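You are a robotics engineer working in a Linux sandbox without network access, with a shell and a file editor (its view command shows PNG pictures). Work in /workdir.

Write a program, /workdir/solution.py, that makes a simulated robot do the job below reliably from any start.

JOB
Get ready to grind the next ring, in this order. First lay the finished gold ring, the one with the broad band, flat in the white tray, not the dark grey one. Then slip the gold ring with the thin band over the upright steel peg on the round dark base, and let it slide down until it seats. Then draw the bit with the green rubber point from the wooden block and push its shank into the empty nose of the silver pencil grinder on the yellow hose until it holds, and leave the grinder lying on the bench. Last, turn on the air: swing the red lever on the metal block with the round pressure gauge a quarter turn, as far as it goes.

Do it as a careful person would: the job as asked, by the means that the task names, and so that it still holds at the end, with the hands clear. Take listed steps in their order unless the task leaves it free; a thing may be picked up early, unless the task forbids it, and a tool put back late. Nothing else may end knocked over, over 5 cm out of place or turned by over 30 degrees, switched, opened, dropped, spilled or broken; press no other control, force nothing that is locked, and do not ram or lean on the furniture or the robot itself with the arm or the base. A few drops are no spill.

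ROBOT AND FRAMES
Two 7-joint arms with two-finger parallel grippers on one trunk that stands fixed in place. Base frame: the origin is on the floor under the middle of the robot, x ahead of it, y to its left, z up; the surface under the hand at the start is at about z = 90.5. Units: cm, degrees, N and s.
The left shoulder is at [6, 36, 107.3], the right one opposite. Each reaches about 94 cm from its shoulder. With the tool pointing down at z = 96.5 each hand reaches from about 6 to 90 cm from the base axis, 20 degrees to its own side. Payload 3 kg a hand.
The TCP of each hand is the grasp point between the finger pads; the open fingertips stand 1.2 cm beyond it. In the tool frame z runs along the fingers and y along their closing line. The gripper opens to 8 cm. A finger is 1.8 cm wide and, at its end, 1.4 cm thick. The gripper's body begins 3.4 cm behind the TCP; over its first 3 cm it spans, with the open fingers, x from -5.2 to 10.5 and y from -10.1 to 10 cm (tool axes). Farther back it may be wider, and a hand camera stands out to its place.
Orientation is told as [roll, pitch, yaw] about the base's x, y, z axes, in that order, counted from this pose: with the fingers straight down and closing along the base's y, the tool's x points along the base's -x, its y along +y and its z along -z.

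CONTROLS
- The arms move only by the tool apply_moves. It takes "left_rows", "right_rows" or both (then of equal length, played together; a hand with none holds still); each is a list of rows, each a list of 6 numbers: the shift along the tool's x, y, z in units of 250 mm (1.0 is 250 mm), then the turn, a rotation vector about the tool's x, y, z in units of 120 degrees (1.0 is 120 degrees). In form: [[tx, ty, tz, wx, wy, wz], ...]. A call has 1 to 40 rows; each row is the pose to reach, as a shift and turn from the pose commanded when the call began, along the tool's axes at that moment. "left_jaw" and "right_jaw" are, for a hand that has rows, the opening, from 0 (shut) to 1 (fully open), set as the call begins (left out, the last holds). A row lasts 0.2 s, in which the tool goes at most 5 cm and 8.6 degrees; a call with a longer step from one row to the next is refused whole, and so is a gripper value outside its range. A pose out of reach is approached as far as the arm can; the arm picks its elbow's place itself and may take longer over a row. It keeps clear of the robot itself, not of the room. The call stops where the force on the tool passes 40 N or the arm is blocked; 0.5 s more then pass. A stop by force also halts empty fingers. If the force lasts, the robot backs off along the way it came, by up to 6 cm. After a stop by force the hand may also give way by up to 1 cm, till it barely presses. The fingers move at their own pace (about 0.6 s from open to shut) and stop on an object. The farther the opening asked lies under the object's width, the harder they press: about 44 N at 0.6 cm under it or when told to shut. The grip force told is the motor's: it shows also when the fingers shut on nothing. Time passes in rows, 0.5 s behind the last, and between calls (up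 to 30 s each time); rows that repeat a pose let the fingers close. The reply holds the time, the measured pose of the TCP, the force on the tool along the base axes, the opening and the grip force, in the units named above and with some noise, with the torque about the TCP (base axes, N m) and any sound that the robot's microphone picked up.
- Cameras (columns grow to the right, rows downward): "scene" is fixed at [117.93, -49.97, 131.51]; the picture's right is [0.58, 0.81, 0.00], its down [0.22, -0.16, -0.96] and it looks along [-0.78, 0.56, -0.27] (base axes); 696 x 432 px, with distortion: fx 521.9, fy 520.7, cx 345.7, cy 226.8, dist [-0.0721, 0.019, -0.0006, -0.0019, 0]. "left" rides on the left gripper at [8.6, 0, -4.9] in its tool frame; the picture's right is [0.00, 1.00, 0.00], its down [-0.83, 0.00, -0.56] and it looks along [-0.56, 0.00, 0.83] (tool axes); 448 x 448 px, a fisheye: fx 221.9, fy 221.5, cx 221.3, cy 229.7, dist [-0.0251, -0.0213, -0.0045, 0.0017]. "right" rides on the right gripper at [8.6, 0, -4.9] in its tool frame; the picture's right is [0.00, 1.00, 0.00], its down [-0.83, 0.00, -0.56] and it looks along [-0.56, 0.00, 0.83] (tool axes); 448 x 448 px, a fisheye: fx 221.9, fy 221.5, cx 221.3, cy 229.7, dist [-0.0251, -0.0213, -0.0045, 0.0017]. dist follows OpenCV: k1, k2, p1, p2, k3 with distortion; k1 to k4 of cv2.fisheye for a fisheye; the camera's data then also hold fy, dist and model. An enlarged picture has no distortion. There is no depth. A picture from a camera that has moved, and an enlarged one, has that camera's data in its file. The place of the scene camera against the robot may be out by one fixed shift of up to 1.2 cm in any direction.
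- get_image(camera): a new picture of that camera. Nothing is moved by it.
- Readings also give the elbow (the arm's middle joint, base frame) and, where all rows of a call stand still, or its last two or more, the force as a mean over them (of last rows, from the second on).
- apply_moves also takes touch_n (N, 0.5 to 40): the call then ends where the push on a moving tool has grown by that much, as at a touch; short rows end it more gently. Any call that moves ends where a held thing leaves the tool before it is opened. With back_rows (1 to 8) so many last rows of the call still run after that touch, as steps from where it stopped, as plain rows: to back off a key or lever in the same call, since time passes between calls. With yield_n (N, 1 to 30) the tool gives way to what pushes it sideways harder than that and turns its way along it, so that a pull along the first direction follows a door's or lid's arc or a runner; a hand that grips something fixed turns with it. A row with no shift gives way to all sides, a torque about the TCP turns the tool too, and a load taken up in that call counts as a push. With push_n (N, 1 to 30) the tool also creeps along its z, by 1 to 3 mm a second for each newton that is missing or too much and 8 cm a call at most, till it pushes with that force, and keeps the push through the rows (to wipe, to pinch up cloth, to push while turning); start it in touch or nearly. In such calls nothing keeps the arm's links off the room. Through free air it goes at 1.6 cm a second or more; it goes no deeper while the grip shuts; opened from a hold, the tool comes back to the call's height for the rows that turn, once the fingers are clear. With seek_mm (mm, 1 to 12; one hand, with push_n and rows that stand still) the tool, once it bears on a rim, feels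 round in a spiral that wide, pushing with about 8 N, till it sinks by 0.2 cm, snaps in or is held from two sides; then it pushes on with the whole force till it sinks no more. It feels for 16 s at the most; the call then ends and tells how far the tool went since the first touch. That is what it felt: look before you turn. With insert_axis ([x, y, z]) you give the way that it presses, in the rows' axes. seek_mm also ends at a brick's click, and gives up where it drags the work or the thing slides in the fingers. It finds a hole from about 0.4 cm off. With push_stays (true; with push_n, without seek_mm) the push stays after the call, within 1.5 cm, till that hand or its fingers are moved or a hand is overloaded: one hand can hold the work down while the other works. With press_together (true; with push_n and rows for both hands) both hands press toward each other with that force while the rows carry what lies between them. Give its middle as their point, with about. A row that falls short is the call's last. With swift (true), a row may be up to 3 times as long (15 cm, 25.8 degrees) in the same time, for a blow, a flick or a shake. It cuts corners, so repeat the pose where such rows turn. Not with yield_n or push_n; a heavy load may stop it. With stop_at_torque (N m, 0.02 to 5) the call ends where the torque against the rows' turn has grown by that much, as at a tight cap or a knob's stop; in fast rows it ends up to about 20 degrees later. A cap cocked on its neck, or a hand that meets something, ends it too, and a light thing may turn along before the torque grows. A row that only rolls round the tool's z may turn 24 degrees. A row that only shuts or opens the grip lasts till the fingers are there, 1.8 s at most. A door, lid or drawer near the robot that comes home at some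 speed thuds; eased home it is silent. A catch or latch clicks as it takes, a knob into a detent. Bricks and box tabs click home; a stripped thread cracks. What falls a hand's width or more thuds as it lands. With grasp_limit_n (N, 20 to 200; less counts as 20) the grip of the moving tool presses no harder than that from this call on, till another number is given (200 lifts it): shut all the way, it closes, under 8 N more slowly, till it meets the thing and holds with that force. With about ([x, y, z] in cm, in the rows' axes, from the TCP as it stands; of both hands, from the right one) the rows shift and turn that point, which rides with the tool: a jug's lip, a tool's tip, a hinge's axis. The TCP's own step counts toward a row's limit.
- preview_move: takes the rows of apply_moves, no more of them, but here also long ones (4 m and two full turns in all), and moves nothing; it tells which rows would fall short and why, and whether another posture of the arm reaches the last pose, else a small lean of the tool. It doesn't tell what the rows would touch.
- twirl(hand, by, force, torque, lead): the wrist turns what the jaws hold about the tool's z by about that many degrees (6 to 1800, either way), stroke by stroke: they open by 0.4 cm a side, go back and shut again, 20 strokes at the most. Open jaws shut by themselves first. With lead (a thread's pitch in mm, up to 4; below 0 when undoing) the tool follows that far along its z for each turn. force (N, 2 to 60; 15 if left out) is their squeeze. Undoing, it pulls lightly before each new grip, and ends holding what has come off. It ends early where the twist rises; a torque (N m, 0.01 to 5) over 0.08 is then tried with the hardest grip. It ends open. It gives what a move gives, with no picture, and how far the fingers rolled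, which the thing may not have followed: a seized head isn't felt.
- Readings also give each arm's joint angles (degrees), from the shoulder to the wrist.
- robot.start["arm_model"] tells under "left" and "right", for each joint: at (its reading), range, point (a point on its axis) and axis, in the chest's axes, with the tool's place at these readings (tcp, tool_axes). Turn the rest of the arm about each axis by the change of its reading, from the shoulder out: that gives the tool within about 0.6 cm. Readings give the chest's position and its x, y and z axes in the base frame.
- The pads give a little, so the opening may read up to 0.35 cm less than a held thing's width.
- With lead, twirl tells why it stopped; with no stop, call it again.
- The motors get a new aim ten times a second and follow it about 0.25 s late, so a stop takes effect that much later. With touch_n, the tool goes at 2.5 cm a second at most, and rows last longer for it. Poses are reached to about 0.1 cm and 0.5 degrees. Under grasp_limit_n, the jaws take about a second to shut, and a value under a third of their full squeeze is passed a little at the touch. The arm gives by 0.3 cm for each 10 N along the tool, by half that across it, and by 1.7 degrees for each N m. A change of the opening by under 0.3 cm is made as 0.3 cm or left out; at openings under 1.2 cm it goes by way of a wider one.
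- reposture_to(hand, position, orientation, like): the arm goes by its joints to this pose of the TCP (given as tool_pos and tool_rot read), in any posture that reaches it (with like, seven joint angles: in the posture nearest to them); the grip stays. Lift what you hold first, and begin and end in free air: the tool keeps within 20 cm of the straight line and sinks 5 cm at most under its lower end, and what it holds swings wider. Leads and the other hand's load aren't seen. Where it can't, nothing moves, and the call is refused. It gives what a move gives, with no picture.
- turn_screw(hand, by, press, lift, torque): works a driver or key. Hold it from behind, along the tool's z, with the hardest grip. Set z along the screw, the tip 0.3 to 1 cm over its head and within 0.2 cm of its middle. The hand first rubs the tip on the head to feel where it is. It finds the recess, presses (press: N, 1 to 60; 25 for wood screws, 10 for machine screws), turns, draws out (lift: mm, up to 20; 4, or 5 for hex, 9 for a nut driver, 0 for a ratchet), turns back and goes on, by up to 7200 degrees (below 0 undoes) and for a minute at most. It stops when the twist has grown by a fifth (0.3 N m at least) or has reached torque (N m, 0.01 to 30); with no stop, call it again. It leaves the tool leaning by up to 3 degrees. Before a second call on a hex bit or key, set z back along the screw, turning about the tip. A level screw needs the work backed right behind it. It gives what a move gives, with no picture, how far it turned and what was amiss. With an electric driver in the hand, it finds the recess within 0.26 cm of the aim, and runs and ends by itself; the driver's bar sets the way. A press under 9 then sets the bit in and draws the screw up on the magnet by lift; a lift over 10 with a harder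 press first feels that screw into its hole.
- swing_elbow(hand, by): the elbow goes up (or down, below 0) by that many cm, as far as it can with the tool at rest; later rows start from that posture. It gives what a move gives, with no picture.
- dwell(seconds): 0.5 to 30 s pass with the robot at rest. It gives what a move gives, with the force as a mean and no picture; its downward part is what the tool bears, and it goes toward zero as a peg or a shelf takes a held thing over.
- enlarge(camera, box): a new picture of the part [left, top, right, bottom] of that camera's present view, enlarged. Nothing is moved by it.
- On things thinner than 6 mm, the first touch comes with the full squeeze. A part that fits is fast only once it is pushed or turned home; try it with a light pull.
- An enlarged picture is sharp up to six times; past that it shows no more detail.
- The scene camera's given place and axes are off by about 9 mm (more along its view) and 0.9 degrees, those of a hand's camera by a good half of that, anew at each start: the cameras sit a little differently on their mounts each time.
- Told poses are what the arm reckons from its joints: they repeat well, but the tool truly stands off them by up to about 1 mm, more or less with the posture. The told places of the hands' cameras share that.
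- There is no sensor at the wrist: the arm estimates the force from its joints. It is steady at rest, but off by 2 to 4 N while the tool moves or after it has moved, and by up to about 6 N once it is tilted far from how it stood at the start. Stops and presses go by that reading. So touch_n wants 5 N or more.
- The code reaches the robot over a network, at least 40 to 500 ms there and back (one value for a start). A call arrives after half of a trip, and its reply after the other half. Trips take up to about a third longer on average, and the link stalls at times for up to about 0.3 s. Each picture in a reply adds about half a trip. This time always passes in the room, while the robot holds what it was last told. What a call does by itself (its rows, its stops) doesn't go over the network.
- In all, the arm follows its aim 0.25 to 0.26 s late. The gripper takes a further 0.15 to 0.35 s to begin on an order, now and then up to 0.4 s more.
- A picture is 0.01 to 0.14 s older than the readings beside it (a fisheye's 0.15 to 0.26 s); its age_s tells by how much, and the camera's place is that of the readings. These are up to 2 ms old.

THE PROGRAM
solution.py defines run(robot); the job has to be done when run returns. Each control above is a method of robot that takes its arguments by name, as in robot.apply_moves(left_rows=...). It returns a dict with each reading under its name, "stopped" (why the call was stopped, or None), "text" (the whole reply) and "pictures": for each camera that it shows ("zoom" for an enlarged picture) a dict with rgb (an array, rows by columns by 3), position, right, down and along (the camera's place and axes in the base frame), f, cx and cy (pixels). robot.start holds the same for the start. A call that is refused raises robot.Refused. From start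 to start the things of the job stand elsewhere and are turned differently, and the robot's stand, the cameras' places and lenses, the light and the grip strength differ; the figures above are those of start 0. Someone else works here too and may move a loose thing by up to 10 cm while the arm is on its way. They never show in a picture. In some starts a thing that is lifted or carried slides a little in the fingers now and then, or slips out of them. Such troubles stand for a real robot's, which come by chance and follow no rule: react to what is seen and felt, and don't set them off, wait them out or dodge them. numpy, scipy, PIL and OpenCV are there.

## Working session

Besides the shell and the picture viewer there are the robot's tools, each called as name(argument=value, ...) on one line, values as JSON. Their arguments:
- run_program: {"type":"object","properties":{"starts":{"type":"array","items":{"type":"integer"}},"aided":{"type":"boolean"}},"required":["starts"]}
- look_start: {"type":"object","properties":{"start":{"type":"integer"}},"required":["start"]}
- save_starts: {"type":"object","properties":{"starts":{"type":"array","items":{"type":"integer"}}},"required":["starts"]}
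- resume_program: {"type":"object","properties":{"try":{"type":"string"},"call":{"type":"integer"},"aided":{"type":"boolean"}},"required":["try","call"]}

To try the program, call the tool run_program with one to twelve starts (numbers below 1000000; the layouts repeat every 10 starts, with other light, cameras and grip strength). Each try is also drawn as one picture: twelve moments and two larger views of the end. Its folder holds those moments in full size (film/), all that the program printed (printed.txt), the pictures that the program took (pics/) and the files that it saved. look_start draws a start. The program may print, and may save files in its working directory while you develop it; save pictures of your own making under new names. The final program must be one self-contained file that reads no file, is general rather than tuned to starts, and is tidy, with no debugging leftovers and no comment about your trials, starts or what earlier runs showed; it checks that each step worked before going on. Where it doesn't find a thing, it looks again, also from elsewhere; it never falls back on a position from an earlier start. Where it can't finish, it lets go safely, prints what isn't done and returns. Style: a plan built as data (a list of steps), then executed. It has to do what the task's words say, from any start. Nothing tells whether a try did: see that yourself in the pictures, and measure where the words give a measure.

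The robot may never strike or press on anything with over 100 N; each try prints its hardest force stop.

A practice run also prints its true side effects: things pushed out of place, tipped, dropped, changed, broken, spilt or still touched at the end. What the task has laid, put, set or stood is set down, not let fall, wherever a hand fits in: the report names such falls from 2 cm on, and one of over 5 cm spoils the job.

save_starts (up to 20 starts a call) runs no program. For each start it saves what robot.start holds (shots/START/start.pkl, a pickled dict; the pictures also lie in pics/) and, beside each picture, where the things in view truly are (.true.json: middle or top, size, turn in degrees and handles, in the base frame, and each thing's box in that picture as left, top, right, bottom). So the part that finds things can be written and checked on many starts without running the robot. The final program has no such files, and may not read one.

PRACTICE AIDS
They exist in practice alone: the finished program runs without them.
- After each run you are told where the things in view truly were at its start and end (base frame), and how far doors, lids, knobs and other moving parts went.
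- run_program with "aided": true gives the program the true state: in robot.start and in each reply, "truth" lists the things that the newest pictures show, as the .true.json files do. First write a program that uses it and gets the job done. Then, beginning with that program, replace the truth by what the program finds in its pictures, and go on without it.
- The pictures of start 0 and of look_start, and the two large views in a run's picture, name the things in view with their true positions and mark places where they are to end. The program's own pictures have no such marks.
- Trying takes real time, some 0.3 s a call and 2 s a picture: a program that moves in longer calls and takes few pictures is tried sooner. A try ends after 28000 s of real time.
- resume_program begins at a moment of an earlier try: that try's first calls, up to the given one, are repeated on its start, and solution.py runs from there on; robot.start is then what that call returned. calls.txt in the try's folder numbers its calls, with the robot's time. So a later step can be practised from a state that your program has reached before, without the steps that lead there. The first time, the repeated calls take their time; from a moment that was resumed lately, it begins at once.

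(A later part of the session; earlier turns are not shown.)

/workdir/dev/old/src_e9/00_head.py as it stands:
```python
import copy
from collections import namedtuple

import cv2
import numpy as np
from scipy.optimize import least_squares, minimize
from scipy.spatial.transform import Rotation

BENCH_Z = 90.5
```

```bash
cd /workdir; wc -l src/*; cut -c1-230 runs/015_start30/dbg.txt | grep -v "^[0-9]* enlarge\|^[0-9]* get_image" | sed -n '14,200p' | sed "s/{'[a-z]*_rows': /{/; s/, '[a-z]*_jaw'/ jaw/"
```

```text
   23 src/00_head.py
  213 src/10_view.py
   69 src/20_calib.py
   93 src/30_fit.py
   73 src/35_shapes.py
   66 src/40_search.py
  149 src/45_measure.py
  200 src/50_hand.py
  374 src/60_job.py
   45 src/70_plan.py
 1305 total
21 R {8} [57.6, -19.29, 103.83] [0.3, 30.1, -29.9] F[0.0, 1.2, -2.0] w8.01   t 39.5
23 R {7} [50.99, -22.51, 106.91] [21.7, 5.0, 0.0] F[0.8, 1.9, -0.2] w8.01   t 42.7
25 R {5} [52.81, -15.96, 114.8] [0.1, 15.1, 0.0] F[-0.3, 0.2, 0.6] w8.01   t 45.3
27 R {5} [45.42, -15.99, 107.83] [0.0, -12.3, -0.1] F[0.8, -0.2, 2.1] w8.01   t 48.1
29 R {5} [51.02, -9.44, 106.75] [-22.1, 5.3, 0.3] F[0.5, 0.7, -0.6] w8.01   t 50.9
31 R {11} [51.23, -17.85, 107.05] [0.0, -0.4, 69.7] F[-0.3, 0.8, -0.7] w8.01   t 54.8
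    fit_mount ([ 0.44  0.47  0.19 -0.54 -0.14  0.02] 90.47)
33 R {2} [51.22, -17.84, 107.05] [0.0, -0.4, 69.6] F[-0.4, 0.5, -0.8] w8.01   t 59.5
34 R {11} [42.06, -29.97, 122.1] [-0.2, 0.0, 0.1] F[0.0, 0.0, 0.8] w8.01   t 62.8
35 L {5} [43.99, 44.02, 115.96] [-0.1, 9.8, -0.2] F[0.5, 1.6, 0.0] w8.01   t 64.8
37 L {8} [44.06, 19.99, 115.98] [0.1, 10.1, 0.2] F[0.9, 0.5, 0.4] w8.01   t 68.3
39 L {7} [43.96, -1.96, 115.99] [0.1, 10.1, 0.2] F[0.7, -0.5, 0.7] w8.01   t 71.6
41 L {8} [68.09, 7.92, 116.05] [-0.1, -4.9, -0.4] F[1.2, 0.3, -1.1] w8.01   t 75.1
43 L {9} [63.87, 36.0, 115.96] [-0.2, -5.1, 0.1] F[1.3, -0.2, -0.6] w8.01   t 78.7
    search (([60.1  21.94 90.85] 0) ([56.14  8.38 90.85] 0) ([67.9  20.38 90.85] 0) ([69.58 -3.02 90.85] 0))
45 L {7 jaw: 0.42} [60.11, 21.91, 102.02] [0.3, -0.2, 0.0] F[0.1, -0.3, 0.0] w3.36   t 82.1
    search (([59.92 22.12 90.85] 0))
 q0.97 q0.97    measure_ring ([59.97 22.05 91.  ] [ 0.03 -0.    1.  ] 0.35)
47 L {5 jaw: 0.42} [56.2, 8.37, 102.05] [-0.1, 0.2, 0.2] F[0.8, 0.5, -0.3] w3.36   t 85.0
    search (([56.2   8.44 90.85] 0))
 q0.96 q0.97    measure_ring ([56.07  8.42 91.  ] [ 0.02 -0.    1.  ] 0.58)
    stub_heading 308.00
    search (([47.4  -6.8  92.35] 0))
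    search (([50.5  46.75 91.75] 0))
49 L {7} [56.12, 8.44, 102.05] [0.3, -0.3, -40.1] F[1.0, 0.2, 0.4] w3.36   t 88.8
50 L {'touch_n': 8.0, 'left_rows': 17} [56.01, 8.42, 94.56] [0.3, -0.3, -40.1] F[0.9, 1.1, -0.5] w3.36   t 93.2
    search (([56.13  8.24 90.85] 0))
 q1.00 q0.99    measure_ring ([56.17  8.43 90.87] [0. 0. 1.] 0.66)
52 L {2} [56.16, 8.44, 93.71] [0.3, -0.2, -40.1] F[-0.4, -0.2, -0.2] w3.36   t 95.7
53 L {2} [56.18, 8.45, 93.83] [0.3, -0.3, -40.1] F[-0.6, -0.3, 0.1] w3.36   t 97.1
54 L {2} [56.15, 8.45, 93.73] [0.3, -0.3, -40.1] F[-0.5, 0.7, -0.2] w3.36   t 98.5
55 L {'touch_n': 5.0, 'left_rows': 12} [56.15, 8.4, 91.77] [0.2, -0.2, -40.0] F[1.6, 0.2, 0.7] w3.36 stopped in row 11 (left hand): the force on the tool changed by as much as was asked; the commanded pose now lies on the row's li
56 L {3 jaw: 0.0} [56.15, 8.4, 91.78] [0.3, -0.3, -40.0] F[1.3, 0.1, 0.8] w1.99   t 103.7
57 L {4} [56.21, 8.4, 94.26] [0.3, -0.3, -40.1] F[0.6, 0.6, -1.1] w1.99   t 105.5
 q0.99 q1.00    measure_ring ([56.34  8.37 93.3 ] [-0.    0.02  1.  ] 0.67)
    search (([50.5  46.75 91.75] 0) ([43.5  46.75 91.75] 0))
    search (([47.4  -6.8  92.35] 0))
    search (([50.5  46.75 91.75] 0))
59 L {5} [56.19, 8.4, 102.05] [0.3, -0.3, -40.1] F[-0.2, 1.0, -0.4] w1.99   t 109.2
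60 L {17} [50.51, 46.73, 102.04] [0.1, 0.6, 0.0] F[0.1, 0.0, 1.0] w1.99   t 113.7
    search (([49.25 47.25 91.75] 0))
 q0.80    measure_tray ([49.12 46.41 90.59] -1.30)
 q0.98 q0.98    measure_ring ([ 50.68  46.75 101.12] [-0.    0.01  1.  ] 0.68)
63 L {2} [48.93, 46.43, 102.08] [-0.2, 0.2, -0.1] F[1.4, 1.3, 0.1] w1.99   t 116.9
64 L {'touch_n': 8.0, 'left_rows': 19} [48.93, 46.38, 93.2] [-0.2, 0.2, -0.1] F[0.7, 1.5, 0.1] w1.99   t 121.7
65 L {'touch_n': 6.0, 'left_rows': 10} [49.0, 46.38, 92.19] [-0.2, 0.2, -0.1] F[0.9, 1.2, -0.6] w1.99 stopped in row 7 (left hand): the force on the tool changed by as much as was asked; the commanded pose now lies on the row's li
66 L {3 jaw: 0.41} [49.0, 46.38, 92.19] [-0.2, 0.2, -0.1] F[0.8, 1.0, -1.0] w3.28   t 125.9
67 L {6} [48.99, 46.31, 102.06] [-0.2, 0.2, -0.1] F[0.6, 0.0, -1.0] w3.28   t 128.1
68 L {2} [49.12, 46.47, 102.03] [-0.2, 0.2, -0.1] F[0.3, 0.7, -0.5] w3.28   t 129.5
    search (([49.12 47.16 91.75] 0))
 q0.83    measure_tray ([48.97 46.49 90.53] -1.25)
    search (([49.1  46.63 90.85] 0))
 q1.00 q1.00    measure_ring ([48.97 46.67 91.35] [0.01 0.01 1.  ] 0.59)
    search (([60.1  21.94 90.85] 0) ([56.14  8.38 90.85] 0) ([67.9  20.38 90.85] 0) ([69.58 -3.02 90.85] 0))
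71 L {8 jaw: 0.42} [60.15, 21.91, 101.89] [0.0, 0.3, 0.1] F[1.3, 1.5, -0.8] w3.28   t 134.2
    search (([60.16 22.12 90.85] 0))
 q0.97 q0.97    measure_ring ([60.   22.06 90.96] [ 0.02 -0.    1.  ] 0.34)
    stub_heading 268.00
    search (([47.4  -6.8  92.35] 0))
    search (([50.5  46.75 91.75] 0))
73 L {11} [59.96, 22.12, 102.12] [-0.2, -0.3, 70.0] F[2.1, 1.0, -0.2] w3.28   t 138.7
74 L {'touch_n': 8.0, 'left_rows': 17} [60.02, 22.09, 94.54] [-0.2, -0.3, 69.9] F[0.0, 0.5, 1.0] w3.28   t 143.1
    search (([59.94 22.24 90.85] 0))
 q0.98 q0.98    measure_ring ([60.02 22.02 90.81] [0.   0.01 1.  ] 0.40)
76 L {2} [60.02, 21.96, 93.74] [-0.2, -0.3, 69.9] F[-0.5, 0.0, 0.8] w3.28   t 145.4
77 L {2} [60.01, 21.97, 93.74] [-0.2, -0.3, 69.9] F[-0.6, 0.0, 0.9] w3.28   t 146.8
78 L {2} [60.1, 22.05, 93.75] [-0.2, -0.3, 69.9] F[-0.3, -0.8, 0.9] w3.28   t 148.2
79 L {'touch_n': 5.0, 'left_rows': 12} [59.97, 22.02, 91.75] [-0.1, -0.3, 69.9] F[-0.1, 0.2, 1.0] w3.28 stopped in row 11 (left hand): the force on the tool changed by as much as was asked; the commanded pose now lies on the row's
80 L {3 jaw: 0.0} [59.97, 22.02, 91.75] [-0.2, -0.3, 69.9] F[-0.1, 0.3, 0.8] w1.96   t 153.3
81 L {4} [59.95, 22.02, 94.31] [-0.1, -0.3, 69.9] F[0.5, 0.8, -0.3] w1.96   t 155.0
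 q1.00 q0.99    measure_ring ([59.92 22.08 93.31] [-0. -0.  1.] 0.38)
    search (([47.4  -6.8  92.35] 0) ([44.6  -5.6  92.35] 0))
83 L {5} [59.94, 22.04, 102.04] [-0.1, -0.3, 69.9] F[0.9, -0.1, 0.7] w1.96   t 158.0
84 L {14} [47.5, -6.82, 102.07] [-0.3, 0.1, 0.3] F[0.2, 1.7, 0.9] w1.96   t 161.9
    search (([46.2  -6.6  92.35] 0))
 q0.91    measure_peg [48.23 -6.94 90.55]
 q1.00 q1.00    measure_ring ([ 47.55  -6.75 101.08] [0. 0. 1.] 0.39)
87 L {2} [48.16, -6.98, 101.64] [-0.2, 0.1, 0.3] F[-1.1, -0.2, 0.1] w1.96   t 165.2
88 L {2} [48.23, -7.05, 101.64] [-0.3, 0.1, 0.3] F[-1.0, -0.1, 0.2] w1.96   t 166.7
89 L {2} [48.16, -7.01, 101.66] [-0.3, 0.1, 0.3] F[-0.4, -0.1, -0.1] w1.96   t 168.1
90 L {'touch_n': 6.0, 'left_rows': 16} [48.19, -7.02, 97.31] [-0.2, 0.1, 0.3] F[0.9, 0.7, 1.5] w1.96   t 172.2
91 L {3 jaw: 0.41} [48.2, -7.02, 97.33] [-0.3, 0.1, 0.3] F[1.0, 0.7, 1.6] w3.25   t 174.2
92 L {4} [48.18, -7.01, 102.0] [-0.3, 0.1, 0.3] F[1.3, 1.2, -0.4] w3.25   t 176.0
    search (([47.4  -6.8  92.35] 0) ([44.6  -5.6  92.35] 0))
93 L {2} [47.38, -6.82, 102.09] [0.1, -0.3, -0.2] F[0.8, 0.5, 0.0] w3.25   t 177.5
    search (([46.2  -6.6  92.35] 0))
 q0.88    measure_peg [48.23 -6.97 90.54]
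 q0.90 q0.91    measure_ring ([48.2  -6.96 95.52] [ 0.05 -0.02  1.  ] 0.40)
96 L {3} [47.43, -6.73, 107.07] [0.1, -0.2, -0.2] F[1.1, 0.1, 0.1] w3.25   t 181.0
97 L {12} [51.97, 33.96, 111.95] [-0.1, 0.1, 0.1] F[-0.6, -0.6, -0.1] w3.25   t 184.8
98 R {7} [49.96, -11.98, 116.04] [0.0, 4.8, 0.2] F[-1.0, -0.6, 0.5] w8.01   t 187.2
100 R {5} [62.06, -16.1, 115.82] [0.0, -7.8, -0.3] F[0.5, 1.7, 0.2] w8.01   t 189.9
    search (([ 68.83 -29.17  96.87] 96) ([ 69.   -31.67  96.87] 96))
102 R {4} [62.77, -23.2, 108.9] [0.0, -0.2, -19.9] F[0.4, 0.8, 1.0] w8.01   t 192.9
    search (([ 68.83 -29.33  96.87] 96))
 q0.96    measure_lever ([ 69.14 -27.02  96.6 ] 270.06)
104 R {2} [62.76, -23.15, 108.93] [0.0, -0.2, -19.8] F[0.2, 0.9, 1.0] w8.01   t 195.2
105 R {8} [42.03, -30.02, 122.07] [0.2, 0.1, 0.0] F[0.4, 0.5, 1.4] w8.01   t 197.8
    search (([81.02  9.02 94.75] 0))
106 L {11 jaw: 0.31} [78.15, 10.0, 103.0] [-0.2, -15.0, -54.8] F[0.7, 0.5, -0.2] w2.46   t 201.4
108 L {11 jaw: 0.31} [78.21, 10.02, 103.03] [0.1, -15.1, 15.2] F[1.4, 1.9, 0.2] w2.46   t 205.4
    green_spot [81.14  9.16 94.72]
 q0.95    measure_bit ([81.19  9.23 95.7 ] [-0.05 -0.05 -1.  ])
110 L {6} [81.29, 9.33, 98.49] [0.0, -22.1, -19.7] F[0.5, -0.1, 0.0] w2.46   t 208.6
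 q0.93    measure_bit ([81.2   9.34 95.68] [-0.04 -0.06 -1.  ])
112 L {2} [81.09, 9.27, 97.48] [0.0, -22.1, -19.6] F[0.6, -1.0, 1.9] w2.46   t 211.0
113 L {2} [81.24, 9.29, 97.38] [0.0, -22.1, -19.6] F[0.7, -1.0, 1.0] w2.46   t 212.4
114 L {2} [81.09, 9.26, 97.48] [0.0, -22.1, -19.6] F[1.2, -0.6, 0.1] w2.46   t 213.8
115 L {'touch_n': 8.0, 'left_rows': 8} [81.15, 9.34, 94.93] [0.0, -22.1, -19.6] F[1.4, 0.2, 0.2] w2.46   t 216.4
116 L {3 jaw: 0.0} [81.17, 9.34, 94.99] [0.0, -22.1, -19.6] F[1.4, 0.7, 2.5] w0.56   t 218.4
117 L {7} [81.29, 9.32, 97.92] [0.0, -22.1, -19.6] F[0.2, 0.3, 0.8] w0.56   t 220.8
118 L {5} [81.26, 9.29, 104.03] [0.0, -22.1, -19.6] F[-0.3, 0.5, 0.5] w0.56   t 222.7
119 L {15} [56.0, 32.01, 104.07] [0.0, -22.1, -19.6] F[1.1, -0.2, 0.1] w0.56   t 226.9
    search (([70.25 -6.   91.37] 357) ([ 55.   -28.75  91.37] 183))
120 R {11 jaw: 0.42} [65.55, -5.83, 106.44] [-0.3, 15.1, -3.2] F[0.1, 0.5, 0.2] w3.42   t 232.6
    search (([70.   -5.75 91.37] 357))
 q0.94    measure_grinder ([70.06 -5.49 91.36] [ 1.   -0.04  0.  ])
122 R {5} [63.21, -5.21, 95.47] [0.2, 0.1, -2.1] F[0.7, 0.5, 1.6] w3.42   t 236.5
123 R {'touch_n': 6.0, 'right_rows': 12} [63.29, -5.19, 91.71] [0.2, 0.1, -2.1] F[0.9, 0.2, 0.7] w3.42 stopped in row 12 (right hand): the force on the tool changed by as much as was asked; the commanded pose now lies on the row's
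124 R {2} [63.29, -5.17, 91.83] [0.2, 0.1, -2.1] F[1.1, 0.1, 0.0] w3.42   t 241.5
125 R {3 jaw: 0.0} [63.29, -5.17, 91.81] [0.2, 0.1, -2.0] F[0.9, -0.1, 0.0] w1.48   t 243.5
126 R {6} [63.29, -5.19, 97.81] [0.2, 0.1, -2.1] F[1.5, 0.3, -1.6] w1.48   t 245.7
127 R {21} [61.17, -3.02, 102.97] [-0.1, -35.1, 89.8] F[1.1, 1.2, -1.1] w1.48   t 250.9
128 L {9} [61.19, 12.85, 113.65] [-56.9, -13.1, 18.7] F[2.1, -1.5, 0.7] w0.56   t 253.7
129 L {4} [61.16, 8.45, 110.44] [-56.8, -13.1, 19.6] F[0.9, -0.2, 0.7] w0.56   t 255.5
 q0.86 q0.60 q0.85 q0.86 q0.84 q0.39 q0.64 q0.85 q0.86 q0.86 q0.37 q0.85 q0.86 q0.86 q0.86 q0.51 q0.43 q0.83 q0.85 q0.84 q0.47    measure_nose ([ 61.3    2.54 106.55] [0.02 0.8  0.59])
    measure_held_bit ([-0.26  0.07 -0.62] [0.37 0.   0.93])
132 L {3} [61.38, 6.17, 109.37] [-55.6, -13.0, 16.8] F[2.2, 0.6, 0.3] w0.56   t 259.8
133 L {2} [61.38, 6.19, 109.36] [-55.6, -13.0, 16.8] F[2.2, 0.6, 0.4] w0.56   t 261.2
 q0.86    measure_nose ([ 61.21   2.61 106.61] [-0.01  0.8   0.59])
    measure_held_bit ([-0.26  0.07 -0.62] [0.37 0.   0.93])
136 L {2} [61.24, 5.89, 109.09] [-55.6, -13.0, 16.3] F[1.2, 0.5, 0.9] w0.56   t 264.3
137 L {2} [61.24, 5.88, 109.11] [-55.1, -12.7, 16.7] F[0.9, -0.1, 1.1] w0.56   t 265.7
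138 L {'touch_n': 6.0, 'left_rows': 16} [61.31, 4.85, 108.32] [-55.1, -12.7, 16.7] F[1.8, -0.7, 1.1] w0.56 stopped in row 15 (left hand): the force on the tool changed by as much as was asked; the commanded pose now lies on the ro
139 L {'push_n': 20, 'seek_mm': 3, 'insert_axis': [0.35, -0.01, 0.94], 'left_rows': 3} [61.49, 3.65, 107.44] [-55.1, -13.0, 17.3] F[1.0, -0.1, 0.4] w0.56 stopped in row 3 (left hand): it sank and bears again, or is held from two s
 q0.85 q0.62 q0.64 q0.60 q0.63 q0.65 q0.62 q0.85 q0.85 q0.62 q0.67 q0.86 q0.85 q0.85 q0.85 q0.39 q0.47 q0.85 q0.86 q0.86 q0.48    measure_nose ([ 61.5    1.75 105.9 ] [0.02 0.81 0.59])
    bare_shank 1.38
141 L {2} [61.47, 3.68, 107.48] [-55.2, -13.0, 17.3] F[0.9, -0.1, 0.0] w0.56   t 277.7
142 L {3 jaw: 0.23} [61.47, 3.68, 107.47] [-55.2, -13.0, 17.3] F[1.1, -0.6, 0.3] w1.85   t 279.6
143 L {5} [61.59, 6.54, 109.58] [-55.2, -13.0, 17.4] F[1.5, -0.9, 0.8] w1.85   t 281.6
 q0.82    measure_nose ([ 61.5    1.8  105.89] [0.01 0.81 0.59])
    bare_shank 1.28
145 L {3} [61.66, 11.37, 113.13] [-55.2, -13.0, 17.3] F[2.0, -1.3, -0.6] w1.85   t 284.2
146 L {2} [61.66, 11.33, 113.12] [-55.2, -13.0, 17.3] F[2.0, -1.4, -0.6] w1.85   t 285.6
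147 L {9} [51.94, 34.01, 112.01] [0.0, -0.3, 0.1] F[1.4, 1.8, 0.1] w1.85   t 288.4
148 R {21} [63.38, -5.07, 101.94] [0.3, 1.2, -1.6] F[0.6, 2.1, -0.3] w1.48   t 293.6
149 R {'touch_n': 8.0, 'right_rows': 20} [63.34, -5.15, 92.91] [0.3, 1.2, -1.6] F[1.2, 0.6, 0.0] w1.48   t 298.6
150 R {'touch_n': 6.0, 'right_rows': 10} [63.41, -5.14, 91.77] [0.3, 1.0, -1.6] F[1.3, 0.6, 1.2] w1.48 stopped in row 7 (right hand): the force on the tool changed by as much as was asked; the commanded pose now lies on the row's 
151 R {3 jaw: 0.35} [63.41, -5.15, 91.78] [0.3, 1.0, -1.6] F[1.3, 0.7, 1.3] w2.8   t 302.9
152 R {7} [63.46, -5.11, 101.94] [0.3, 1.0, -1.6] F[0.2, -0.5, 0.8] w2.8   t 305.3
    search (([70.25 -6.   91.37] 357) ([ 55.   -28.75  91.37] 183))
153 R {3 jaw: 0.42} [65.43, -5.75, 106.41] [-0.2, 15.2, -3.4] F[-0.1, 0.8, 0.7] w3.39   t 309.2
    search (([69.75 -5.25 91.37] 0))
 q0.94    measure_grinder ([70.14 -5.34 91.25] [ 1.   -0.03 -0.02])
    search (([ 68.83 -29.17  96.87] 96) ([ 69.   -31.67  96.87] 96))
156 R {6} [62.93, -23.27, 108.84] [0.0, 0.2, -19.7] F[1.0, 0.7, 1.5] w3.39   t 314.4
    search (([ 68.83 -29.33  96.87] 96))
 q0.96    measure_lever ([ 69.11 -27.02  96.64] 270.08)
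158 R {11 jaw: 0.0} [65.32, -32.34, 106.16] [4.1, 12.3, -89.2] F[0.4, 0.0, 1.7] w0.0   t 318.6
159 R {5} [66.3, -32.41, 99.54] [4.1, 12.2, -89.1] F[0.9, 0.5, 2.2] w0.0   t 320.5
160 R {'touch_n': 8.0, 'right_rows': 6} [66.31, -32.39, 97.13] [4.1, 12.2, -89.1] F[1.0, 0.8, 2.1] w0.0   t 322.7
161 R {'touch_n': 20, 'right_rows': 18} [71.75, -29.46, 97.15] [4.1, 12.1, -89.2] F[1.5, -2.4, 1.2] w0.0   t 327.3
162 R {'touch_n': 10.0, 'right_rows': 15} [71.78, -28.63, 97.14] [4.1, 12.0, -89.5] F[0.8, -11.5, 1.6] w0.0   t 331.4
163 R {2} [71.87, -28.63, 97.02] [4.1, 12.1, -89.2] F[0.6, -0.2, 1.8] w0.0   t 332.7
164 R {4} [70.83, -28.7, 106.05] [4.1, 12.0, -89.3] F[0.6, -0.3, 1.2] w0.0   t 334.6
    search (([ 68.83 -29.17  96.87] 96) ([ 69.   -31.67  96.87] 96))
165 R {11} [62.81, -23.15, 108.85] [-0.1, -0.2, -20.0] F[1.8, 0.6, -0.4] w0.0   t 338.2
    search (([ 70.67 -27.17  96.87] 0))
 q1.00    measure_lever ([ 69.09 -26.99  96.67] -0.29)
167 R {2} [62.83, -23.15, 108.84] [-0.1, -0.1, -20.1] F[1.7, 0.7, -0.4] w0.0   t 340.6
168 R {8} [42.01, -30.02, 121.98] [0.2, -0.2, 0.1] F[1.8, 0.5, 0.9] w0.0   t 343.2
```

View /workdir/runs/015_start30/film.png

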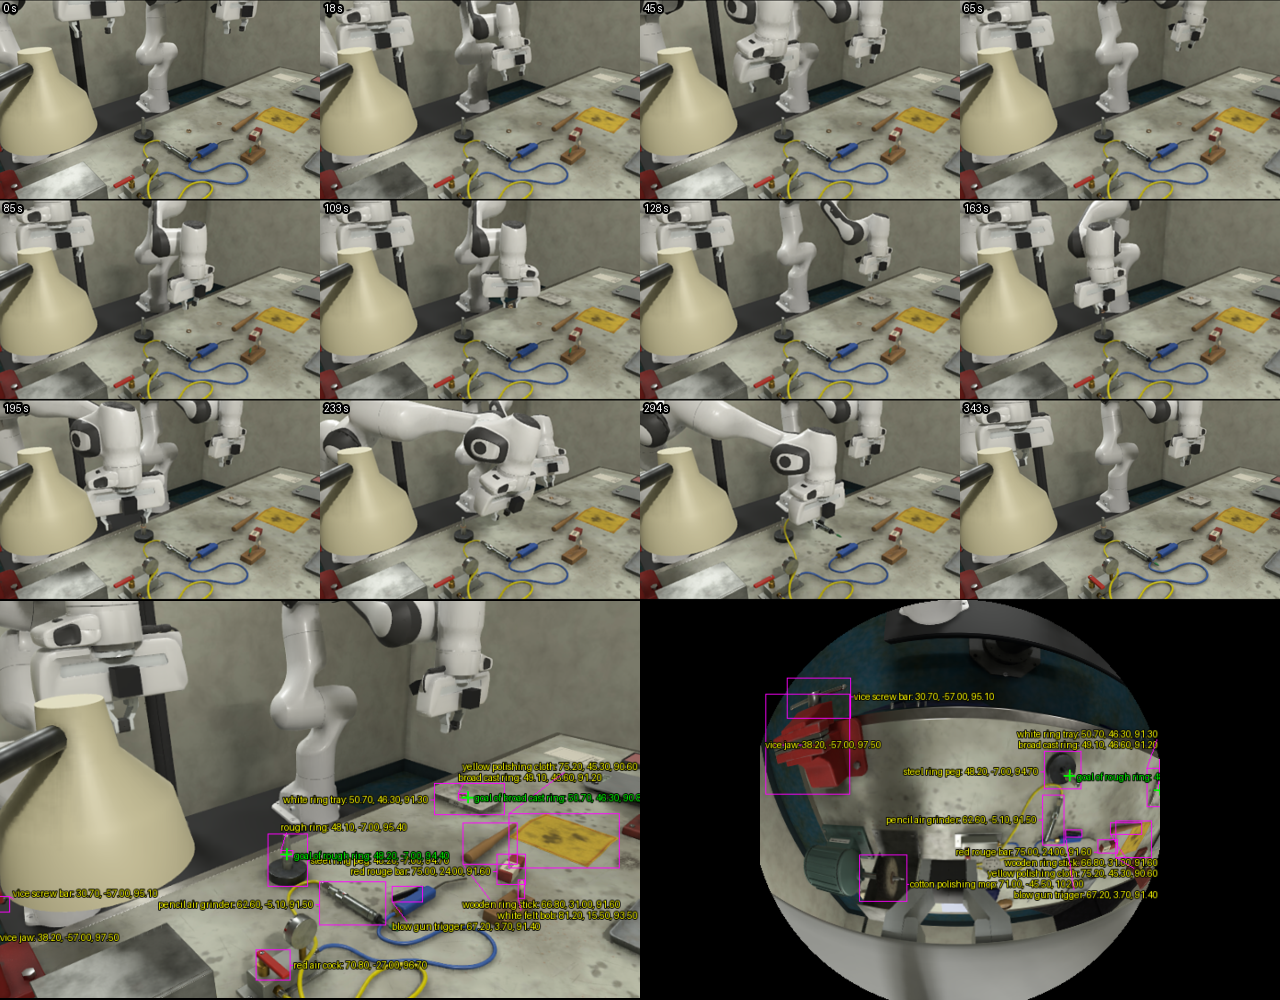

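```bash
cd /workdir && wc -l src/*.py && cat src/00_head.py src/10_view.py src/20_calib.py src/30_fit.py
```

```text
   23 src/00_head.py
  213 src/10_view.py
   69 src/20_calib.py
   93 src/30_fit.py
   73 src/35_shapes.py
   66 src/40_search.py
  149 src/45_measure.py
  200 src/50_hand.py
  374 src/60_job.py
   45 src/70_plan.py
 1305 total
"""Gets the bench ready for grinding: lays the broad ring in the white tray, slips the thin ring over the peg, pushes
the green bit into the pencil grinder and turns on the air. Units are cm, degrees and N, in the robot's base frame."""

import copy
from collections import namedtuple

import cv2
import numpy as np
from scipy.optimize import least_squares
from scipy.spatial.transform import Rotation

BENCH_Z = 90.5


class Setback(Exception):
    """Something didn't work out this time."""


def require(condition, otherwise):
    if not condition:
        raise Setback(otherwise)


# ---------------------------------------------------------------- geometry

UP = np.array([0.0, 0.0, 1.0])
FINGERS_DOWN = np.diag([-1.0, 1.0, -1.0])


def unit(v):
    v = np.asarray(v, float)
    return v / np.linalg.norm(v, axis=-1, keepdims=True)


def spin(axis, degrees):
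    return Rotation.from_rotvec(unit(axis) * degrees, degrees=True).as_matrix()


def facing(yaw=0.0, lean=0.0, roll=0.0):
    """Tool axes with the fingers leaning `lean` degrees towards the heading `yaw`."""
    return Rotation.from_euler("xyz", [roll, -lean, yaw], degrees=True).as_matrix() @ FINGERS_DOWN


def heading(v):
    return float(np.degrees(np.arctan2(v[1], v[0])))


def along(yaw):
    return np.array([np.cos(np.radians(yaw)), np.sin(np.radians(yaw)), 0.0])


def wrap(degrees, period=360.0):
    return (degrees + period / 2) % period - period / 2


def angle_between(a, b):
    return float(np.degrees(np.arccos(np.clip(unit(a) @ unit(b), -1, 1))))


def across(axis):
    """Two unit vectors square to `axis` and to each other."""
    a = unit(np.cross(axis, UP if abs(axis[2]) < 0.9 else [1.0, 0.0, 0.0]))
    return a, np.cross(axis, a)


def frame_of(first, second):
    """Axes whose x lies along `first` and whose y lies as near to `second` as it can."""
    third = unit(np.cross(first, second))
    return np.stack([unit(first), np.cross(third, unit(first)), third], 1)


def turn_onto(start, goal):
    """The least turn that brings one direction onto another."""
    return Rotation.align_vectors([goal], [start])[0].as_matrix()


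def at_height(point, z):
    return np.array([point[0], point[1], z], float)


def apart(a, b):
    """Distance on the bench's plan."""
    return float(np.hypot(a[0] - b[0], a[1] - b[1]))


# ---------------------------------------------------------------- pictures

class View:
    """A picture with its camera; `mount` corrects the camera's told place and axes, `cast` is the bench's tone in it."""

    def __init__(self, picture, mount=None, cast=0.0):
        self.picture, self.cast, self._slopes = picture, cast, {}
        self.rgb = picture["rgb"]
        self.focal = np.array([picture["f"], picture.get("fy", picture["f"])], float)
        self.middle = np.array([picture["cx"], picture["cy"]], float)
        self.fisheye = picture["dist"] if picture.get("model") == "fisheye" else None
        told = np.array([picture[k] for k in ("right", "down", "along")], float)
        mount = np.zeros(6) if mount is None else mount
        self.eye = np.array(picture["position"], float) + mount[:3] @ told
        self.axes = Rotation.from_rotvec(mount[3:], degrees=True).as_matrix() @ told

    def seen_from(self, place, axes):
        """The same view in the frame of a tool at this pose."""
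        view = copy.copy(self)
        view.eye, view.axes = (self.eye - place) @ axes, self.axes @ axes
        return view

    def _stretch(self, angle):
        return np.polyval([*self.fisheye[::-1], 1.0], angle * angle)

    def project(self, points):
        local = (np.asarray(points, float) - self.eye) @ self.axes.T
        if self.fisheye is None:
            return local[..., :2] / np.maximum(local[..., 2:], 1e-6) * self.focal + self.middle
        side = np.maximum(np.hypot(local[..., 0], local[..., 1]), 1e-9)
        angle = np.minimum(np.arctan2(side, local[..., 2]), 1.4)
        return local[..., :2] * (angle * self._stretch(angle) / side)[..., None] * self.focal + self.middle

    def rays(self, pixels):
        flat = (np.asarray(pixels, float) - self.middle) / self.focal
        if self.fisheye is None:
            return unit(np.concatenate([flat, np.ones_like(flat[..., :1])], -1) @ self.axes)
        bent = np.maximum(np.linalg.norm(flat, axis=-1, keepdims=True), 1e-9)
        angle = bent
        for _ in range(10):
            angle = bent / self._stretch(angle)
        return np.concatenate([flat * np.sin(angle) / bent, np.cos(angle)], -1) @ self.axes

    def on_level(self, pixels, z):
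        """Where the rays through these pixels meet the level plane at height z."""
        rays = self.rays(pixels)
        return self.eye + rays * (z - self.eye[2]) / np.minimum(rays[..., 2:], -1e-3)

    def shows(self, pixels, margin=2):
        """Whether pixels lie in the picture; in a whole fisheye, also clear of the hand's own parts."""
        u, v = pixels[..., 0], pixels[..., 1]
        rows, columns = self.rgb.shape[:2]
        inside = (u >= margin) & (u < columns - margin) & (v >= margin) & (v < rows - margin)
        if self.fisheye is not None:
            radius = np.linalg.norm((pixels - self.middle) / self.focal, axis=-1)
            inside &= (radius < 0.97) & (v < self.middle[1] + 0.2 * self.focal[1])
        return inside

    def slopes(self, colour, scale):
        """Slopes of a colour's tint and of the brightness, along rows, then columns; a clean step gives its height."""
        if (colour, scale) not in self._slopes:
            smooth = blur(np.dstack([tint(colour, tones(self.rgb) - self.cast), tones(self.rgb)[..., 2]]), scale)
            down, right = np.gradient(smooth, axis=(0, 1))
            self._slopes[colour, scale] = np.dstack([right, down]) * np.float32(2.5 * np.hypot(scale, 1))
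        return self._slopes[colour, scale]

    def sample(self, points):
        """Colours at an array of points in the room, and which of them the picture shows."""
        pixels = self.project(points).astype(np.float32)
        colours = cv2.remap(self.rgb, pixels[..., 0], pixels[..., 1], cv2.INTER_CUBIC, borderMode=cv2.BORDER_REPLICATE)
        return colours, self.shows(pixels)

    def tint(self, colour, points):
        return tint(colour, tones(self.sample(points)[0]) - self.cast)


class Plan:
    """A level grid at height z, on which pictures are laid out as if seen from straight above."""

    def __init__(self, middle, half, cell, z):
        self.cell, self.z = cell, z
        half = np.broadcast_to(half, 2)
        self.corner = np.array(middle[:2], float) - half
        self.shape = tuple(int(round(2 * h / cell)) + 1 for h in half)
        rows, columns = np.indices(self.shape)
        self.points = self.point(np.stack([columns, rows], -1))

    def point(self, pixels):
        xy = self.corner + np.asarray(pixels, float)[..., ::-1] * self.cell
        return np.concatenate([xy, np.full_like(xy[..., :1], self.z)], -1)

    def pixel(self, points):
        return ((np.asarray(points, float)[..., :2] - self.corner) / self.cell)[..., ::-1]

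    def draw(self, view):
        return view.sample(self.points)


def blur(image, sigma):
    return cv2.GaussianBlur(np.asarray(image, np.float32), (0, 0), sigma)


def disc(radius):
    size = 2 * int(round(radius)) + 1
    return cv2.getStructuringElement(cv2.MORPH_ELLIPSE, (size, size))


def shrunk(mask, radius):
    return cv2.erode(mask.astype(np.uint8), disc(radius), borderValue=0) > 0


def grown(mask, radius):
    return cv2.dilate(mask.astype(np.uint8), disc(radius)) > 0


def ramp(values, low, high):
    return np.clip((values - low) / (high - low), 0, 1)


def tones(rgb):
    """Red over green, green over blue, and brightness, all as logarithms."""
    logs = np.log(np.asarray(rgb, np.float32) + 6)
    return np.stack([logs[..., 0] - logs[..., 1], logs[..., 1] - logs[..., 2], logs.mean(-1)], -1)


def tint(name, tone):
    """How well each pixel fits a named colour, up to 1, from its tones less those of the bench."""
    red, yellow, light = np.moveaxis(np.float32(tone), -1, 0)
    if name == "gold":
        return ramp(red, 0.02, 0.17) * ramp(red, 0.6, 0.4) * ramp(yellow, 0.75, 0.5) * ramp(yellow, -0.06, 0.06)
    if name == "green":
        return ramp(red, -0.08, -0.5) * ramp(yellow, 0.0, 0.2)
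    if name == "red":
        return ramp(red, 0.15, 0.8) * ramp(yellow, 0.4, 0.2)
    if name == "yellow":
        return ramp(yellow, 0.3, 0.9) * ramp(np.abs(red), 0.4, 0.25)
    if name == "white":
        return ramp(red - yellow, 0.0, 0.05) * ramp(np.hypot(red, yellow), 0.2, 0.14) * ramp(light, -0.8, -0.45)
    if name == "warm":
        return ramp(red, 0.0, 0.15)
    if name == "brown":
        return ramp(red, 0.22, 0.4)
    if name == "cold":
        return ramp(red, -0.15, -0.5)
    if name == "grey":
        return ramp(np.hypot(red, yellow), 0.3, 0.15)
    if name == "edge":
        return ramp(np.hypot(*np.gradient(light)), 0.02, 0.1)
    return ramp(light, -0.3, -1.3) * ramp(np.hypot(red, yellow), 0.7, 0.4)


# ---------------------------------------------------------------- where a hand's camera really sits

def texture(plan, view):
    colours, shown = plan.draw(view)
    grey = tones(colours)[..., 2]
    return np.clip(blur(grey, 1.0) - blur(grey, 6.0), -0.12, 0.12), shown


def matched_marks(plan, views, reach):
    """Marks on the bench that several views share: rows of (mark, view, pixel column, pixel row)."""
    half = 14
    layers = [texture(plan, view) for view in views]
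    usable = [shrunk(shown, half + reach + 2) for _, shown in layers]
    rows, mark = [], 0
    for first, (layer, _) in enumerate(layers):
        corners = cv2.goodFeaturesToTrack(layer, 120, 0.003, 14, mask=usable[first].astype(np.uint8), blockSize=11)
        for u, v in ([] if corners is None else corners[:, 0].astype(int)):
            patch = layer[v - half:v + half + 1, u - half:u + half + 1]
            seen = [(first, np.array([u, v], float))]
            for other, (image, _) in enumerate(layers):
                wide = half + reach
                window = image[max(v - wide, 0):v + wide + 1, max(u - wide, 0):u + wide + 1]
                if other == first or not usable[other][v, u] or window.shape != (2 * wide + 1,) * 2:
                    continue
                score = cv2.matchTemplate(window, patch, cv2.TM_CCOEFF_NORMED)
                j, i = np.unravel_index(score.argmax(), score.shape)
                if score[j, i] > 0.8 and 0 < i < 2 * reach and 0 < j < 2 * reach:
                    offset = [i + peak_offset(score[j, i - 1:i + 2]), j + peak_offset(score[j - 1:j + 2, i])]
                    seen.append((other, np.array([u, v]) + offset - reach))
            if len(seen) > 2:
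                rows += [(mark, k, *views[k].project(plan.point(pixel))) for k, pixel in seen]
                mark += 1
    return np.array(rows).reshape(-1, 4)


def peak_offset(three):
    bend = three[0] - 2 * three[1] + three[2]
    return 0.5 * (three[0] - three[2]) / bend if bend < 0 else 0.0


def fit_mount(pictures, middle):
    """The camera's shift and turn on its mount, and the bench's height, that make all pictures agree."""
    guess = np.r_[np.zeros(6), BENCH_Z]
    prior, spread = guess.copy(), np.array([0.7, 0.7, 1.2, 0.6, 0.6, 0.6, 0.3])
    for reach in (24, 10, 5):
        plan = Plan(middle, 22.0, 0.1, guess[6])
        rows = matched_marks(plan, [View(p, guess[:6]) for p in pictures], reach)
        require(len(rows) >= 60, "the bench shows too few marks")
        marks, owners = rows[:, 0].astype(int), rows[:, 1].astype(int)
        counts = np.bincount(marks)

        def misses(x):
            spots = np.zeros((len(rows), 2))
            for k, picture in enumerate(pictures):
                spots[owners == k] = View(picture, x[:6]).on_level(rows[owners == k, 2:], x[6])[:, :2]
            means = np.stack([np.bincount(marks, spots[:, i]) / counts for i in (0, 1)], -1)
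            return np.r_[(spots - means[marks]).ravel() / 0.03, (x - prior) / spread]

        for scale in (10.0, 3.0, 1.0):
            guess = least_squares(misses, guess, loss="cauchy", f_scale=scale).x
    require(np.median(np.abs(misses(guess))) < 3, "the pictures of the bench don't agree")
    return guess[:6], float(guess[6])


def bench_tone(views, middle):
    plan = Plan(middle, 8.0, 0.5, BENCH_Z)
    return np.median(np.concatenate([tones(colours[shown]) for colours, shown in map(plan.draw, views)]), 0)


# ---------------------------------------------------------------- fitting a shape's outline to pictures
# A shape is a function from its parameters to a list of parts (sections, colour). The sections are an array of
# cross-sections, each a ring of points; what lies between two neighbours is convex. The colour is one of tint's
# names, "steel" for a part known by its edges alone, or None for a part that only hides those before it in the list.

def hulls(pixels):
    """For each two neighbouring sections, the indices of their outline's corners among all the part's points."""
    count = pixels.shape[1]
    return [cv2.convexHull(pixels[k:k + 2].reshape(-1, 2).astype(np.float32), returnPoints=False)[:, 0] + k * count
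            for k in range(len(pixels) - 1)]


def silhouette(view, sections):
    pixels = np.clip(view.project(sections), -2000, 2000)
    mask = np.zeros(view.rgb.shape[:2], np.uint8)
    for hull in hulls(pixels):
        cv2.fillConvexPoly(mask, np.round(pixels.reshape(-1, 2)[hull] * 16).astype(np.int32), 1, shift=4)
    return mask > 0


def lookup(image, pixels):
    pixels = np.atleast_3d(pixels.T).T.astype(np.float32)
    return cv2.remap(image, pixels[..., 0], pixels[..., 1], cv2.INTER_LINEAR)


class Outline:
    """Evenly spaced points on the visible outline of one part in one view."""

    def __init__(self, view, parts, number, spacing=5.0):
        self.view, self.number, self.colour = view, number, parts[number][1]
        pixels = view.project(parts[number][0])
        flat, corners = pixels.reshape(-1, 2), hulls(pixels)
        first, last = np.concatenate(corners), np.concatenate([np.roll(hull, -1) for hull in corners])
        lengths = np.clip(np.linalg.norm(flat[last] - flat[first], axis=1), 1e-6, 600)
        ends = np.cumsum(lengths)
        marks = np.arange(0, ends[-1], spacing)
        side = np.searchsorted(ends, marks, "right")
        first, last, share = first[side], last[side], 1 - ((ends[side] - marks) / lengths[side])[:, None]
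        points = flat[first] * (1 - share) + flat[last] * share
        normals = unit((flat[last] - flat[first])[:, ::-1] * [1, -1] + 1e-9)
        own = silhouette(view, parts[number][0]).astype(np.float32)
        free = (lookup(own, points + 1.8 * normals)[0] < 0.5) & view.shows(points, 4)
        for sections, _ in parts[number + 1:]:
            free &= lookup(grown(silhouette(view, sections), 3).astype(np.float32), points)[0] < 0.5
        self.first, self.last, self.share, self.normals = first[free], last[free], share[free], normals[free]

    def pixels(self, parts):
        points = parts[self.number][0].reshape(-1, 3)
        return self.view.project(points[self.first] * (1 - self.share) + points[self.last] * self.share)

    def steps(self, pixels, scale):
        """How much the part's colour, and the brightness, change across the outline at these pixels."""
        slopes = lookup(self.view.slopes(self.colour, scale), pixels)
        rise = slopes[..., :2] * self.normals[:, :1] + slopes[..., 2:] * self.normals[:, 1:]
        return -rise[..., 0], np.abs(rise[..., 1])

    def strength(self, pixels, scale):
        colour, light = self.steps(pixels, scale)
        if self.colour == "steel":
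            return np.log1p(np.minimum(light, 0.8) / 0.1)
        return 1.6 * np.log1p(np.maximum(colour, 0) / 0.3) + 0.4 * np.log1p(np.minimum(light, 0.8) / 0.1)


def fit_outline(shape, start, spread, views, coarsest=12.0):
    """The parameters, near `start` by about `spread`, whose outline lies best on the pictures' edges, and the share
    of the outline that has an edge under it. The search narrows from `coarsest` pixels to a fraction of one."""
    start, spread = np.array(start, float), np.array(spread, float)
    best, chance = start, np.random.default_rng(0)
    for width in np.geomspace(coarsest, 0.6, 7):
        parts = shape(best)
        outlines = [Outline(view, parts, k) for view in views for k, (_, colour) in enumerate(parts) if colour]
        outlines = [outline for outline in outlines if len(outline.normals)]
        if sum(len(outline.normals) for outline in outlines) < 12:
            return best, 0.0
        nudged = [shape(best + nudge) for nudge in np.diag(spread * 0.01)]
        pixels = [outline.pixels(parts) for outline in outlines]
        motion = [np.stack([o.pixels(n) - p for n in nudged]) * 100 for o, p in zip(outlines, pixels)]
        outward = np.concatenate([(m * o.normals).sum(-1) for m, o in zip(motion, outlines)], 1)
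        stiffness = outward @ outward.T / outward.shape[1] / width ** 2 + np.eye(len(start))
        tries = chance.multivariate_normal(np.zeros(len(start)), np.linalg.inv(stiffness), 1200) * 0.8
        scale = max(0.8, round(0.35 * width))
        score = sum(o.strength(p + np.tensordot(tries, m, 1), scale).sum(1) for o, p, m in zip(outlines, pixels, motion))
        score = 150 * score / outward.shape[1] - 0.5 * ((tries + (best - start) / spread) ** 2).sum(1)
        weights = np.exp(score - score.max())
        best = best + spread * (weights @ tries) / weights.sum()
    backed = []
    for outline in outlines:
        near = outline.pixels(shape(best)) + np.arange(-2, 3)[:, None, None] * outline.normals
        colour, light = outline.steps(near, 1)
        backed.append((light > 0.08 if outline.colour == "steel" else colour > 0.2).any(0))
    return best, float(np.concatenate(backed).mean())
```

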